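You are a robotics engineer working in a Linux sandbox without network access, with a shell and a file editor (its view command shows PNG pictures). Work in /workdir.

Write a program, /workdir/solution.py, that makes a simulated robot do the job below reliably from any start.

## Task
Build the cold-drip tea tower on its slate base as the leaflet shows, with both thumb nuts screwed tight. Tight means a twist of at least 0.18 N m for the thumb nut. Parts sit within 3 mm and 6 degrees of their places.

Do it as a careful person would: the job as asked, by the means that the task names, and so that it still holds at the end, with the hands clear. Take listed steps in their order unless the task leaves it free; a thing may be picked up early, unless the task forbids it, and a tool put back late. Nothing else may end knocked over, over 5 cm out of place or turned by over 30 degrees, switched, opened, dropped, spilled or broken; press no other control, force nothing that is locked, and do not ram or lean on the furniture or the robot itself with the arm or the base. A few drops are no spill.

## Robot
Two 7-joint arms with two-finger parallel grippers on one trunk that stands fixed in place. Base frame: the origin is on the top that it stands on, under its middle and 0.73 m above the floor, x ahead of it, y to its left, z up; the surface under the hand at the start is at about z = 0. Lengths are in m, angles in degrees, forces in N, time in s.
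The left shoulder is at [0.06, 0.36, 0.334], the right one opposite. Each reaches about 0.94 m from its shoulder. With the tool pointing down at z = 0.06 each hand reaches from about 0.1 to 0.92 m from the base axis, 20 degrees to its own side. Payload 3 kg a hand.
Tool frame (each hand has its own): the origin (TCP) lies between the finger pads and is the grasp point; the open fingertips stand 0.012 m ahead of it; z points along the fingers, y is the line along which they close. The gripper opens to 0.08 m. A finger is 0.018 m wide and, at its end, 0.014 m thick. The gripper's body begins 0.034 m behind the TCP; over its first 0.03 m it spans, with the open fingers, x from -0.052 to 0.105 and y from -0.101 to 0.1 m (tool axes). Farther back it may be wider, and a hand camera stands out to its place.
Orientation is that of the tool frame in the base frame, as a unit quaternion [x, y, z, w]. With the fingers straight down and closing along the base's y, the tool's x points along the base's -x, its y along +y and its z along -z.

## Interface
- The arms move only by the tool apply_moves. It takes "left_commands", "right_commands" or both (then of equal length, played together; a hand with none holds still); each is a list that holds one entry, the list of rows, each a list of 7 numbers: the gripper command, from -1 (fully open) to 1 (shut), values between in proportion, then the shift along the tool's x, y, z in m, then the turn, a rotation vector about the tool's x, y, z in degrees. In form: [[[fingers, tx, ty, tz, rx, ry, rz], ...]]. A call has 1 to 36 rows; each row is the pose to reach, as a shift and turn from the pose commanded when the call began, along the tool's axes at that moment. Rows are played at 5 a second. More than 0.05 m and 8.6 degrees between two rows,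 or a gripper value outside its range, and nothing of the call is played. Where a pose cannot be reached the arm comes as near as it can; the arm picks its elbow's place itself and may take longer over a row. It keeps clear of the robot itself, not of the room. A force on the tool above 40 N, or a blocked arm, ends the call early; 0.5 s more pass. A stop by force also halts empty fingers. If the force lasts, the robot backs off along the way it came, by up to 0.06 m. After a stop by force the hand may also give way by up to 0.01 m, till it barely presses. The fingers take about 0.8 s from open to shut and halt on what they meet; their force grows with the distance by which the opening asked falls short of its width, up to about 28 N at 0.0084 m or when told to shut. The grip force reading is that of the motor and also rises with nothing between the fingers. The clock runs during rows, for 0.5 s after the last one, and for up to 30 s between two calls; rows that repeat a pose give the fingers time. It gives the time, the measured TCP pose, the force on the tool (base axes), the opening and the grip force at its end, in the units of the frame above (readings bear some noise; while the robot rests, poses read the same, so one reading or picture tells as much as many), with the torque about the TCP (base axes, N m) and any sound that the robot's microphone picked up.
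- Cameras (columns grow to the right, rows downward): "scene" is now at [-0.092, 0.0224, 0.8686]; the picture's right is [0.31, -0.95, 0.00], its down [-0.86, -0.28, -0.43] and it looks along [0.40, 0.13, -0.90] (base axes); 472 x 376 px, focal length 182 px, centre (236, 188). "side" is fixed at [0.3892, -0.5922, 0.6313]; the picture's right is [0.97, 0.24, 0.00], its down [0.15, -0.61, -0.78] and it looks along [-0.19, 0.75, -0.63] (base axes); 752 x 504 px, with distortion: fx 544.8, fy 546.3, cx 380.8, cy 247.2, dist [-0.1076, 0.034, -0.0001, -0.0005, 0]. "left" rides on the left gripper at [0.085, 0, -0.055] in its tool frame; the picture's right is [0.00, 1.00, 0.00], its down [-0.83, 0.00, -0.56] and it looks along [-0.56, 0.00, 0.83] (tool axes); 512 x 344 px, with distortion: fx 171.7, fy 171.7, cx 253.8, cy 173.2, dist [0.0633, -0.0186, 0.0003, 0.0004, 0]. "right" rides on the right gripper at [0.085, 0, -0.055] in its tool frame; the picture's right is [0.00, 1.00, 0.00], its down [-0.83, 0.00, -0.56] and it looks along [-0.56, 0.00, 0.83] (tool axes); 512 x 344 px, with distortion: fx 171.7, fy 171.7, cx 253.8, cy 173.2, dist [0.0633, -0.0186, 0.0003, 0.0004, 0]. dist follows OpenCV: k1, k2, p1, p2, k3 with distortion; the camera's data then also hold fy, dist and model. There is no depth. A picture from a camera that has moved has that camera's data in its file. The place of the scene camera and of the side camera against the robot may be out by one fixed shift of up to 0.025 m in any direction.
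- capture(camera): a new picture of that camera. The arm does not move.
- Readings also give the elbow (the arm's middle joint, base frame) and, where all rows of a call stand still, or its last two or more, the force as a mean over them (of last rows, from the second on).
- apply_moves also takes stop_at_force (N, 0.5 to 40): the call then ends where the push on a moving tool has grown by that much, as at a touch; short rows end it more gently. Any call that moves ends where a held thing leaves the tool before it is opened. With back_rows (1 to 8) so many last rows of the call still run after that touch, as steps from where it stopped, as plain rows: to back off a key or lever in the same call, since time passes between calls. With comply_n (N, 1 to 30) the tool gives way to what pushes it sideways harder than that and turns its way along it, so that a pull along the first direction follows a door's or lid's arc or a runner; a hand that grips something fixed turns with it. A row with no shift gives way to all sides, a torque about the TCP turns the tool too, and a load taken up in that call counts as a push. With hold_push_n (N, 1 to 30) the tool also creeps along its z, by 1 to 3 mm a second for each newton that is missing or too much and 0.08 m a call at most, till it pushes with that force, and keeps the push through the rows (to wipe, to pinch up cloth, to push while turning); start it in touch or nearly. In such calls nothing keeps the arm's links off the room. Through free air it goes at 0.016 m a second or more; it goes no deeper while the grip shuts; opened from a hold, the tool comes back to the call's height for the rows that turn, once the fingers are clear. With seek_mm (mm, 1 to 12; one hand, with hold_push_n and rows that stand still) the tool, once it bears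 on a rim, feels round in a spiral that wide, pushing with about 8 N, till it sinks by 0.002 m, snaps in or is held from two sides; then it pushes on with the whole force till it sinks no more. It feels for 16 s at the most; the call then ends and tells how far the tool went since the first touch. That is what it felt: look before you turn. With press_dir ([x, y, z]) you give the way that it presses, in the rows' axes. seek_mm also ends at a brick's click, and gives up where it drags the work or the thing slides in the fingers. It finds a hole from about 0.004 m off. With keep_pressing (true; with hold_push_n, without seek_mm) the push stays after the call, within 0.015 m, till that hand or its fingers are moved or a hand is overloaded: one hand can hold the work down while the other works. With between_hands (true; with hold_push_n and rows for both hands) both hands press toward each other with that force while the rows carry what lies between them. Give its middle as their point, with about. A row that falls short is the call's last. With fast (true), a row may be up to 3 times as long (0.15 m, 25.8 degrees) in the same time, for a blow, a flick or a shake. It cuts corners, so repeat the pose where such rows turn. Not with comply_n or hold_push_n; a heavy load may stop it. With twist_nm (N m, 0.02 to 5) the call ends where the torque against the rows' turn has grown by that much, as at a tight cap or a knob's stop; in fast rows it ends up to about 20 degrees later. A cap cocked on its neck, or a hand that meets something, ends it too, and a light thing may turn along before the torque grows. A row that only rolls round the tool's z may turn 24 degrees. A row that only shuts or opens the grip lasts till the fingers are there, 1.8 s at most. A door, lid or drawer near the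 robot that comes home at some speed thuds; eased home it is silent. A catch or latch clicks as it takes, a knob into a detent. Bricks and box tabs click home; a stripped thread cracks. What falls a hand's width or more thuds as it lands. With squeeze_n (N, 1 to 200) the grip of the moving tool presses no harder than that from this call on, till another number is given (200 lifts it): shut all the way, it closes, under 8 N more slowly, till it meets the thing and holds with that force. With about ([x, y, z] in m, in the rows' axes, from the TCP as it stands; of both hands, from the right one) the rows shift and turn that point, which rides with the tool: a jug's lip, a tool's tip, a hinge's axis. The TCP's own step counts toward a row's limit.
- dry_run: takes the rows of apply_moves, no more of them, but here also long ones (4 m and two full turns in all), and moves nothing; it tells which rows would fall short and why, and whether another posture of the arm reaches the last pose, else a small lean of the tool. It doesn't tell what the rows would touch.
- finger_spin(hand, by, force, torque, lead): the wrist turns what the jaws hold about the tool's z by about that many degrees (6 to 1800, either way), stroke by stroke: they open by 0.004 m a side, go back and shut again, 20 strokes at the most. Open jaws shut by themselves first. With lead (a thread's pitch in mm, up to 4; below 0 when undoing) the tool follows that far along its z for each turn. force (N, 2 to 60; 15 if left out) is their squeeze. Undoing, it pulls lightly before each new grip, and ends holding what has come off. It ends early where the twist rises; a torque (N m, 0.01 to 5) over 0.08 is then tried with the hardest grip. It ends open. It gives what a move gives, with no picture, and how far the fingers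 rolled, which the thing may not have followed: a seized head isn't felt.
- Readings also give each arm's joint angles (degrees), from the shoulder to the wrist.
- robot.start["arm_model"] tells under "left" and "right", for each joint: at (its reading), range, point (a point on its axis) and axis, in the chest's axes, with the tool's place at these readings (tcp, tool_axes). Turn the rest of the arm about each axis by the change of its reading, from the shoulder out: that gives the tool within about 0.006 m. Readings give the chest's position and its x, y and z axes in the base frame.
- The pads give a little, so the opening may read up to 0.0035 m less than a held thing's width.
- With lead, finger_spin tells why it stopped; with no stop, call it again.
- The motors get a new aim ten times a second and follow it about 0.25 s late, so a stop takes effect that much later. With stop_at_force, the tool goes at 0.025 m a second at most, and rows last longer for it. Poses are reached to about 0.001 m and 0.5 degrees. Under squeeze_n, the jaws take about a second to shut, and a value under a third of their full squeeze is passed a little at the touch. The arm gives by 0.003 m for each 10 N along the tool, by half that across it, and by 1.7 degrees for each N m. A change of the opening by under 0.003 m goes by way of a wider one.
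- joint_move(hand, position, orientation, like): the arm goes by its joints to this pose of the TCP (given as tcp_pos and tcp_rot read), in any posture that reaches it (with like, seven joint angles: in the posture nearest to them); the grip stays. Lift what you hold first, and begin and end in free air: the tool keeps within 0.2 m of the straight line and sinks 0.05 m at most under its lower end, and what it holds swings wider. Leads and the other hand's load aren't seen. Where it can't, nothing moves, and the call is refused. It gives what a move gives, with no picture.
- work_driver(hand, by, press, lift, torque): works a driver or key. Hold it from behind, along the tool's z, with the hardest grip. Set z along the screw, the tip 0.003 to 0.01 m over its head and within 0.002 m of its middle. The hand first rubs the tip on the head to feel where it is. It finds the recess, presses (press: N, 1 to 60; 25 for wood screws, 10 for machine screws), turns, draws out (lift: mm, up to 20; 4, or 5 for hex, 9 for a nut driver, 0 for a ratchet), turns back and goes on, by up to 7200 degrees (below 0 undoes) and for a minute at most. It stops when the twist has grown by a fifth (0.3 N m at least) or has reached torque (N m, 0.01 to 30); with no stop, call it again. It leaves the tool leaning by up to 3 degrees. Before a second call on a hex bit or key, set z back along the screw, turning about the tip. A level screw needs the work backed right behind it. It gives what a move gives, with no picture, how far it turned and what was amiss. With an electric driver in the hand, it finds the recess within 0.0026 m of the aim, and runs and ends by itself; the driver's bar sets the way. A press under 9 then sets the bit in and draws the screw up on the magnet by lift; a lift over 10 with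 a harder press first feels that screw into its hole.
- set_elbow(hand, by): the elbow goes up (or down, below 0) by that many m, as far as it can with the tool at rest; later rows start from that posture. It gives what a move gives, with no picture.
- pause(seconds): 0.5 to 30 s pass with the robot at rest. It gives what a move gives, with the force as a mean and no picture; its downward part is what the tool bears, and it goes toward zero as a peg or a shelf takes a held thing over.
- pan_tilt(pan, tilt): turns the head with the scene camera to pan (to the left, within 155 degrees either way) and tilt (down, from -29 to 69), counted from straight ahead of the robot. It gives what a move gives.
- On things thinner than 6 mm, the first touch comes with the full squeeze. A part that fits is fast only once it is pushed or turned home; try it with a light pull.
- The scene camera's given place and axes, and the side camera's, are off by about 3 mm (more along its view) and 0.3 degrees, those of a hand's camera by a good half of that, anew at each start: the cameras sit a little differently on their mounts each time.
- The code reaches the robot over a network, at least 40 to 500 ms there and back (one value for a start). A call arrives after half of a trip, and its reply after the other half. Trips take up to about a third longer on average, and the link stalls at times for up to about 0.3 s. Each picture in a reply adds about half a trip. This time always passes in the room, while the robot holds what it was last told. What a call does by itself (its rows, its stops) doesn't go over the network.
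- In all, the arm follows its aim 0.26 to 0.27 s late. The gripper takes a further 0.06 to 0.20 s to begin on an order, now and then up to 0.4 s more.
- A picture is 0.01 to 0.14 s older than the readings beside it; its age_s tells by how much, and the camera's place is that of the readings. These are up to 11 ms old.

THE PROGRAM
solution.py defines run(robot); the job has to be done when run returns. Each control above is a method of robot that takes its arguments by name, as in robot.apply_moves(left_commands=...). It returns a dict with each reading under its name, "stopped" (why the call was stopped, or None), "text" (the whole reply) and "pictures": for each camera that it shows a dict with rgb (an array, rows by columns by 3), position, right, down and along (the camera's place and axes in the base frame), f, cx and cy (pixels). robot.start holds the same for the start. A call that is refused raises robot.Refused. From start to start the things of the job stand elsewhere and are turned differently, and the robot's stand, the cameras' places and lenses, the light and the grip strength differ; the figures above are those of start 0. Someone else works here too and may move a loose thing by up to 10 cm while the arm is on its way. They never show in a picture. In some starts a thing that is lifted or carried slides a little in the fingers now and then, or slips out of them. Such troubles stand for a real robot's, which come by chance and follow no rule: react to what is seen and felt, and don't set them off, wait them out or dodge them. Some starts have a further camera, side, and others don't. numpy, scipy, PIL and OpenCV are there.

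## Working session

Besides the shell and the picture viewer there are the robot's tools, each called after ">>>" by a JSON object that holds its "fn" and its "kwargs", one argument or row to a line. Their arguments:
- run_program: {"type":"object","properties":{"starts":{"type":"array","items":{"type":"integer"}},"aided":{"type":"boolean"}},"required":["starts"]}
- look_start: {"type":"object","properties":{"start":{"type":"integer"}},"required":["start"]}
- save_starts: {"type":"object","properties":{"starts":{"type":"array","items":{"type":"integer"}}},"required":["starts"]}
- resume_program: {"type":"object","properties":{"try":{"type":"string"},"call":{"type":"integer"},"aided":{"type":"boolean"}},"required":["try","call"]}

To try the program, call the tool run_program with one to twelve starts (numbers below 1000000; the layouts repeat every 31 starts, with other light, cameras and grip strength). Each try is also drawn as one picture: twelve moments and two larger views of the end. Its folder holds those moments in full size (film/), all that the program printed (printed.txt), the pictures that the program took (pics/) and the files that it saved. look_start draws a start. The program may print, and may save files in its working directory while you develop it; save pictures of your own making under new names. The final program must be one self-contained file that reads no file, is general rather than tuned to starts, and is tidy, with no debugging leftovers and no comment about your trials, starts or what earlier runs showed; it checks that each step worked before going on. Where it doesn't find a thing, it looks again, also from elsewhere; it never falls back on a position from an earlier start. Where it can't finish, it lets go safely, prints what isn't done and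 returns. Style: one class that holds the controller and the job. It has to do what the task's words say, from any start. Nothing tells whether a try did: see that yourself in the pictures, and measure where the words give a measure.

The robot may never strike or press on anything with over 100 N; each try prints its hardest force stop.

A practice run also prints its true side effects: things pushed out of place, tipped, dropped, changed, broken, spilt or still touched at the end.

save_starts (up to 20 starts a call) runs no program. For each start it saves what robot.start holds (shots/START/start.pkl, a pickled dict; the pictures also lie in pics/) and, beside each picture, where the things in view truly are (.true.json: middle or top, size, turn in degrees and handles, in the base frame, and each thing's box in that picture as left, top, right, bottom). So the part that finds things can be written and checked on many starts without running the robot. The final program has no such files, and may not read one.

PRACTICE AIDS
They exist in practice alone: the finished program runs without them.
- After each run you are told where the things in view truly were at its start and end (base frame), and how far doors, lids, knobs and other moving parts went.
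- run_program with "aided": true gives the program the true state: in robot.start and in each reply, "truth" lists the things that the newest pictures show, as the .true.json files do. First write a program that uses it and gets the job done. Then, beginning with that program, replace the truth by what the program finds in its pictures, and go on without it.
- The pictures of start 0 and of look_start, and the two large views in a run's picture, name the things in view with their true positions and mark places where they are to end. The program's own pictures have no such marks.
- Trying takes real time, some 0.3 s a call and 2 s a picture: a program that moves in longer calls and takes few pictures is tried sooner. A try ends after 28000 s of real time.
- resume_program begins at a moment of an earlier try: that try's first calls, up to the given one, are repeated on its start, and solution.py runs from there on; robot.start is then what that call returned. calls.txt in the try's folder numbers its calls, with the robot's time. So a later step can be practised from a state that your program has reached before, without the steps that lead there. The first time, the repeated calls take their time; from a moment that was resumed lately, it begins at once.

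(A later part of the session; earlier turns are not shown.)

```bash
cd /workdir; ls start0 start0/pics shots/0 shots/0/pics pics | head -60; cat shots/0/pics/*left.true.json | head -60
```

```text
pics:

shots/0:
pics
start.pkl

shots/0/pics:
000_left.json
000_left.png
000_left.true.json
000_right.json
000_right.png
000_right.true.json
000_scene.json
000_scene.png
000_scene.true.json
000_side.json
000_side.png
000_side.true.json

start0:
pics

start0/pics:
000_left.json
000_left.png
000_right.json
000_right.png
000_scene.json
000_scene.png
000_side.json
000_side.png
{"time_s": 0.0, "things": [{"name": "slate base", "centre": [0.312, 0.151, 0.07], "size": [0.2, 0.12, 0.139], "yaw": 3.0, "tilt": 0, "foot_top_z": [0.0, 0.139]}, {"name": "carafe", "centre": [0.395, 0.427, 0.04], "size": [0.072, 0.072, 0.08], "yaw": 48.0, "tilt": 0, "foot_top_z": [0.0, 0.08], "box": [307, -8, 336, -3]}, {"name": "pillar", "centre": [0.485, 0.234, 0.045], "size": [0.027, 0.027, 0.09], "yaw": -172.0, "tilt": 0, "foot_top_z": [0.0, 0.09], "box": [129, 36, 185, 70]}, {"name": "pillar", "centre": [0.32, -0.097, 0.045], "size": [0.027, 0.027, 0.09], "yaw": 85.0, "tilt": 0, "foot_top_z": [0.0, 0.09]}, {"name": "yoke", "centre": [0.407, 0.312, 0.007], "size": [0.174, 0.078, 0.014], "yaw": -3.0, "tilt": 0, "foot_top_z": [0.0, 0.014], "box": [195, -8, 253, 62]}, {"name": "leaf chamber", "centre": [0.209, 0.353, 0.034], "size": [0.059, 0.059, 0.068], "yaw": 102.0, "tilt": 0, "foot_top_z": [0.0, 0.068]}, {"name": "filter", "centre": [0.097, 0.07, 0.039], "size": [0.042, 0.042, 0.078], "yaw": 20.0, "tilt": 0, "foot_top_z": [0.0, 0.078]}, {"name": "drip valve", "centre": [0.319, -0.002, 0.02], "size": [0.054, 0.054, 0.04], "yaw": 145.0, "tilt": 0, "foot_top_z": [0.0, 0.04]}, {"name": "water globe", "centre":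 [0.475, 0.122, 0.037], "size": [0.072, 0.072, 0.074], "yaw": -102.0, "tilt": 0, "foot_top_z": [0.0, 0.074], "box": [9, -1, 108, 76]}, {"name": "globe lid", "centre": [0.432, -0.155, 0.014], "size": [0.056, 0.056, 0.027], "yaw": 94.0, "tilt": 0, "foot_top_z": [0.0, 0.027]}, {"name": "thumb nut", "centre": [0.155, 0.198, 0.011], "size": [0.027, 0.027, 0.021], "yaw": 64.0, "tilt": 0, "foot_top_z": [0.0, 0.021]}, {"name": "thumb nut", "centre": [0.18, -0.154, 0.011], "size": [0.027, 0.027, 0.021], "yaw": -154.0, "tilt": 0, "foot_top_z": [0.0, 0.021]}, {"name": "leaflet", "centre": [0.645, 0.164, 0.133], "size": [0.42, 0.193, 0.265], "yaw": -92.0, "tilt": 0, "foot_top_z": [0.0, 0.265], "box": [-13, 94, 279, 315]}]}
```

```bash
cd /workdir; cat > dev/ss.py <<'E'
"""contact sheet from a shots.pkl: ss.py pkl out cols scale idx..."""
import sys,cv2,numpy as np,pickle
S=pickle.load(open(sys.argv[1],'rb')); out,cols,sc=sys.argv[2],int(sys.argv[3]),float(sys.argv[4])
ims=[]
for i in ([int(a) for a in sys.argv[5:]] or range(len(S))):
    d=S[i]; im=d['rgb'][:,:,::-1]
    if d['cam'] in('left','right'): im=im[::-1,::-1]
    im=cv2.resize(im,(int(512*sc),int(344*sc)),interpolation=cv2.INTER_CUBIC if sc>1 else cv2.INTER_AREA)
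    cv2.putText(im,f"{i} {d.get('tag','')}",(5,20),0,0.6,(0,255,255),2); ims.append(im)
while len(ims)%cols: ims.append(np.zeros_like(ims[0]))
cv2.imwrite(out,np.vstack([np.hstack(ims[i:i+cols]) for i in range(0,len(ims),cols)]))
E
python3 dev/ss.py runs/006_start11/shots.pkl tmp/a.png 3 1.3 0 1 3 9 10 12 15 16 17 25 26 28
```

```text
(no output)
```

View /workdir/tmp/a.png

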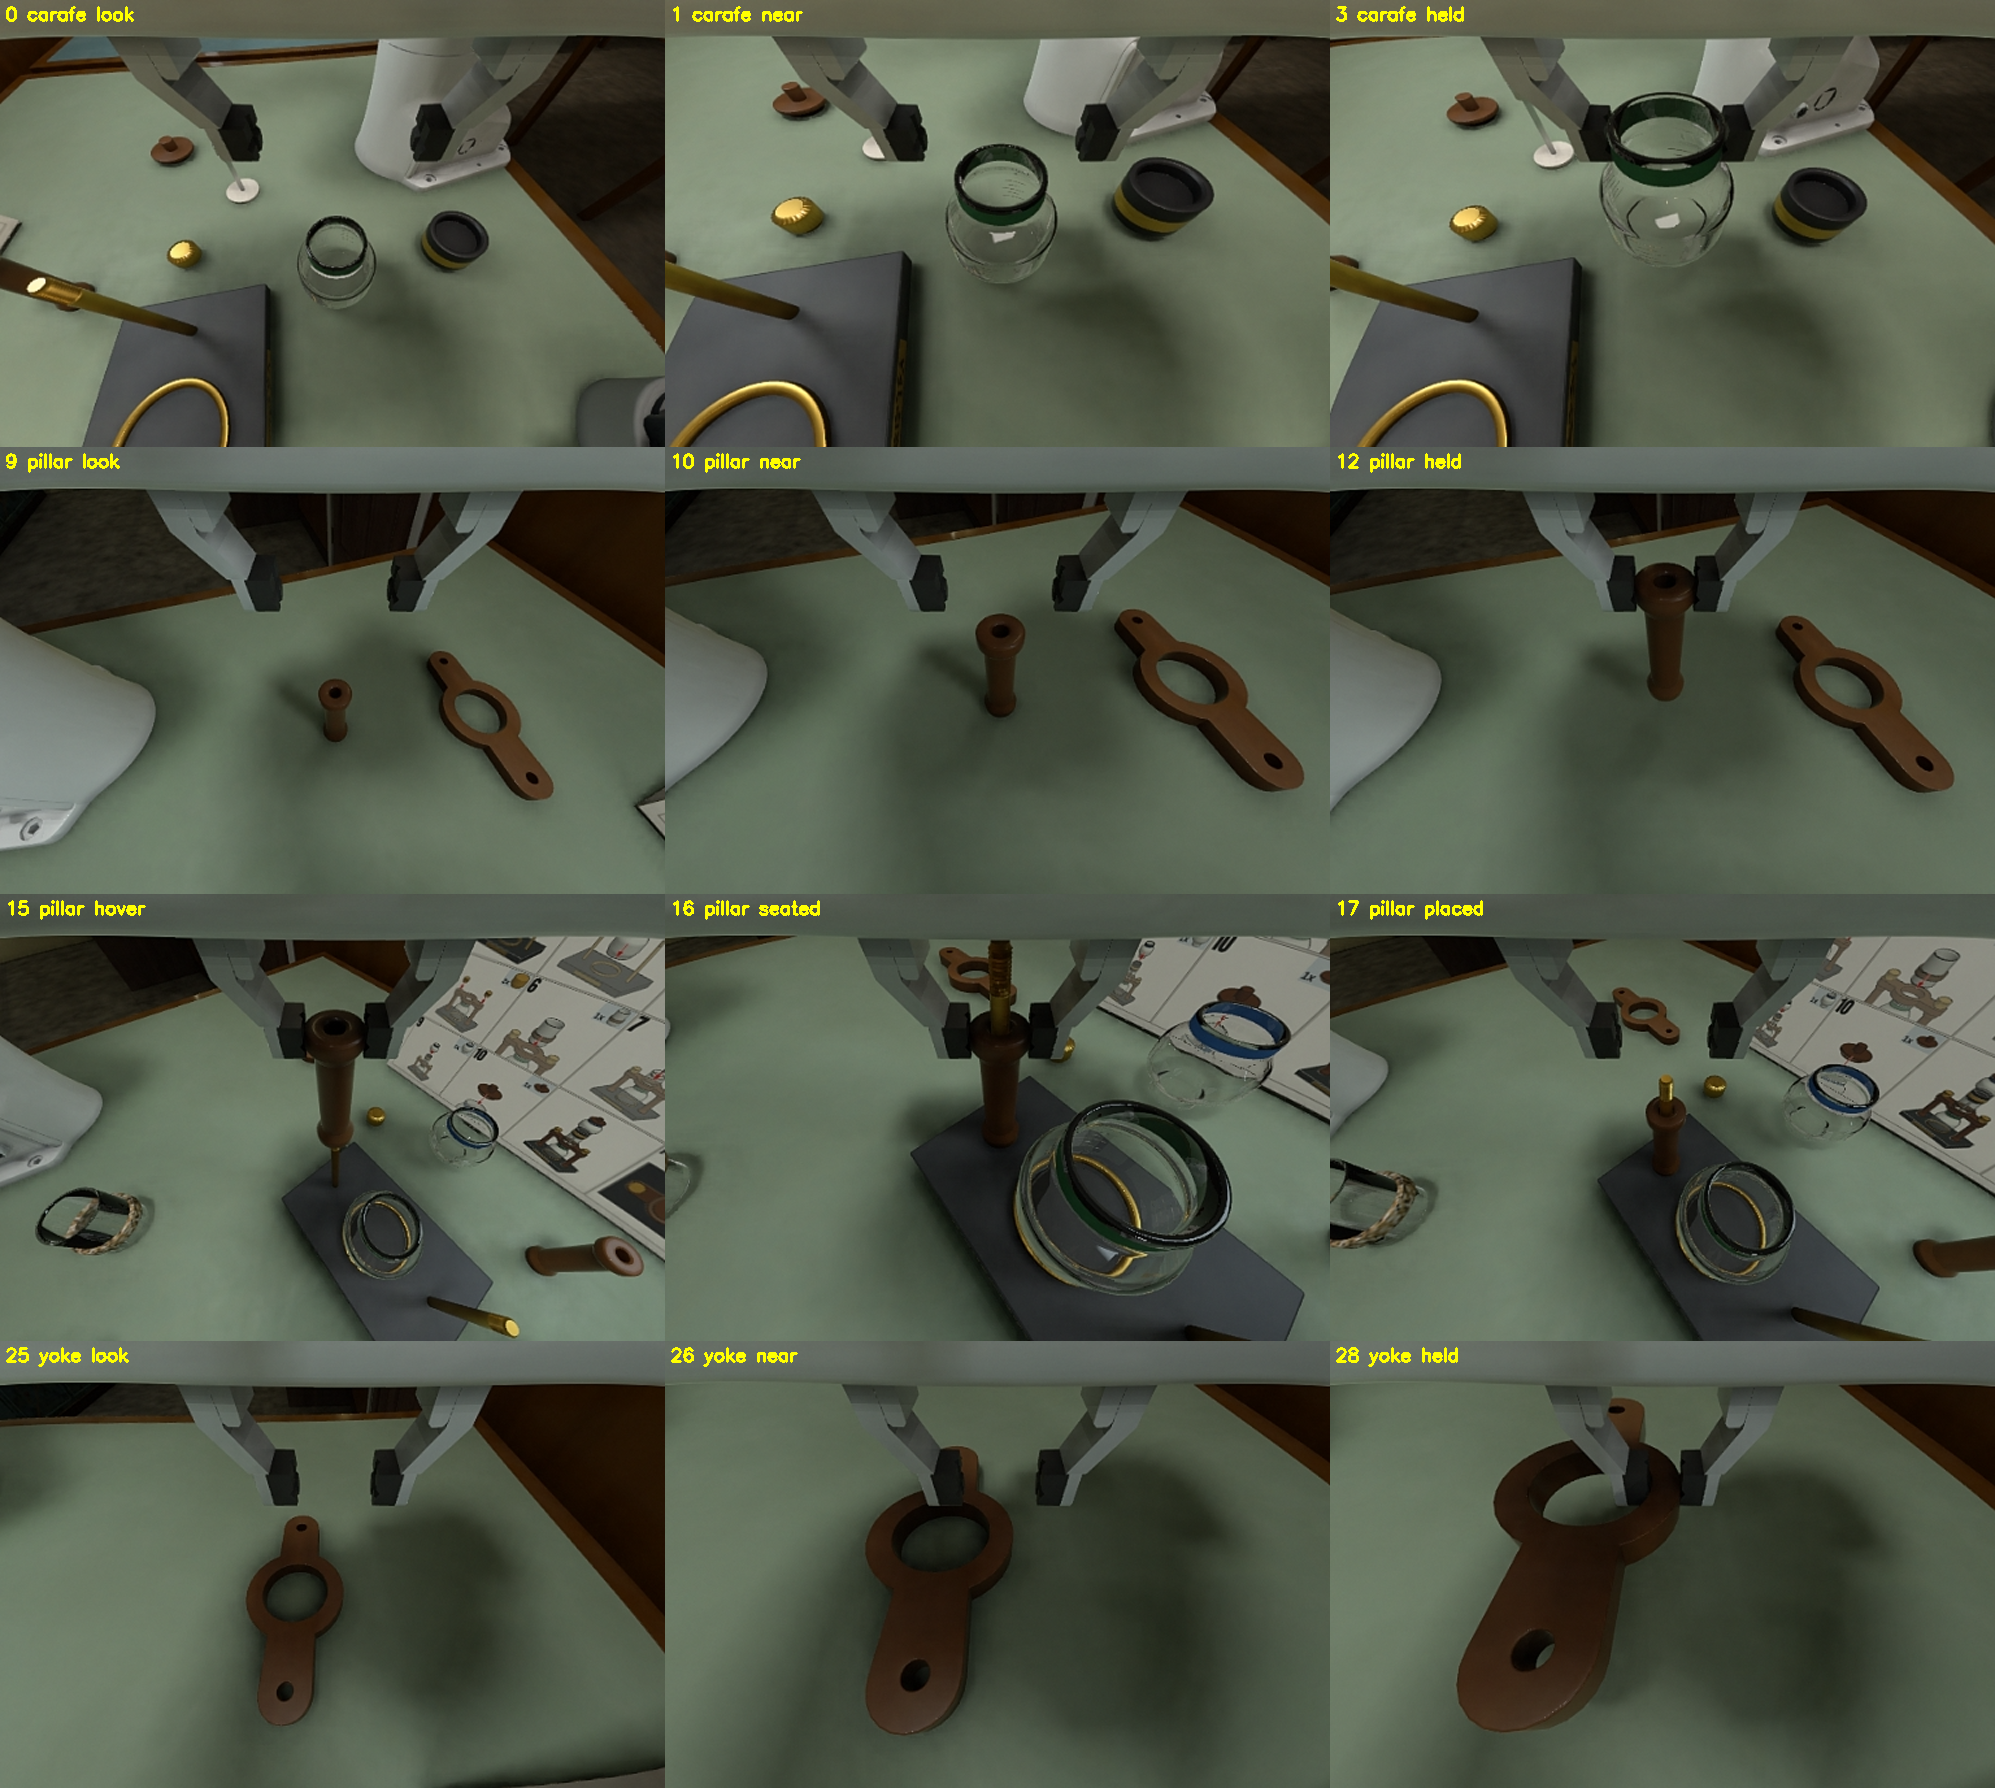

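```bash
cd /workdir; python3 dev/ss.py runs/006_start11/shots.pkl tmp/a.png 3 1.3 34 35 37 40 41 42 50 51 53 56 57 58; python3 dev/ss.py runs/006_start11/shots.pkl tmp/b.png 3 1.3 59 60 62 65 66 67 68 69 71 74 75 76;  python3 dev/ss.py runs/006_start11/shots.pkl tmp/c.png 3 1.3 77 78 80 83 84 85 86 87 89 92 93 94
```

```text
(no output)
```

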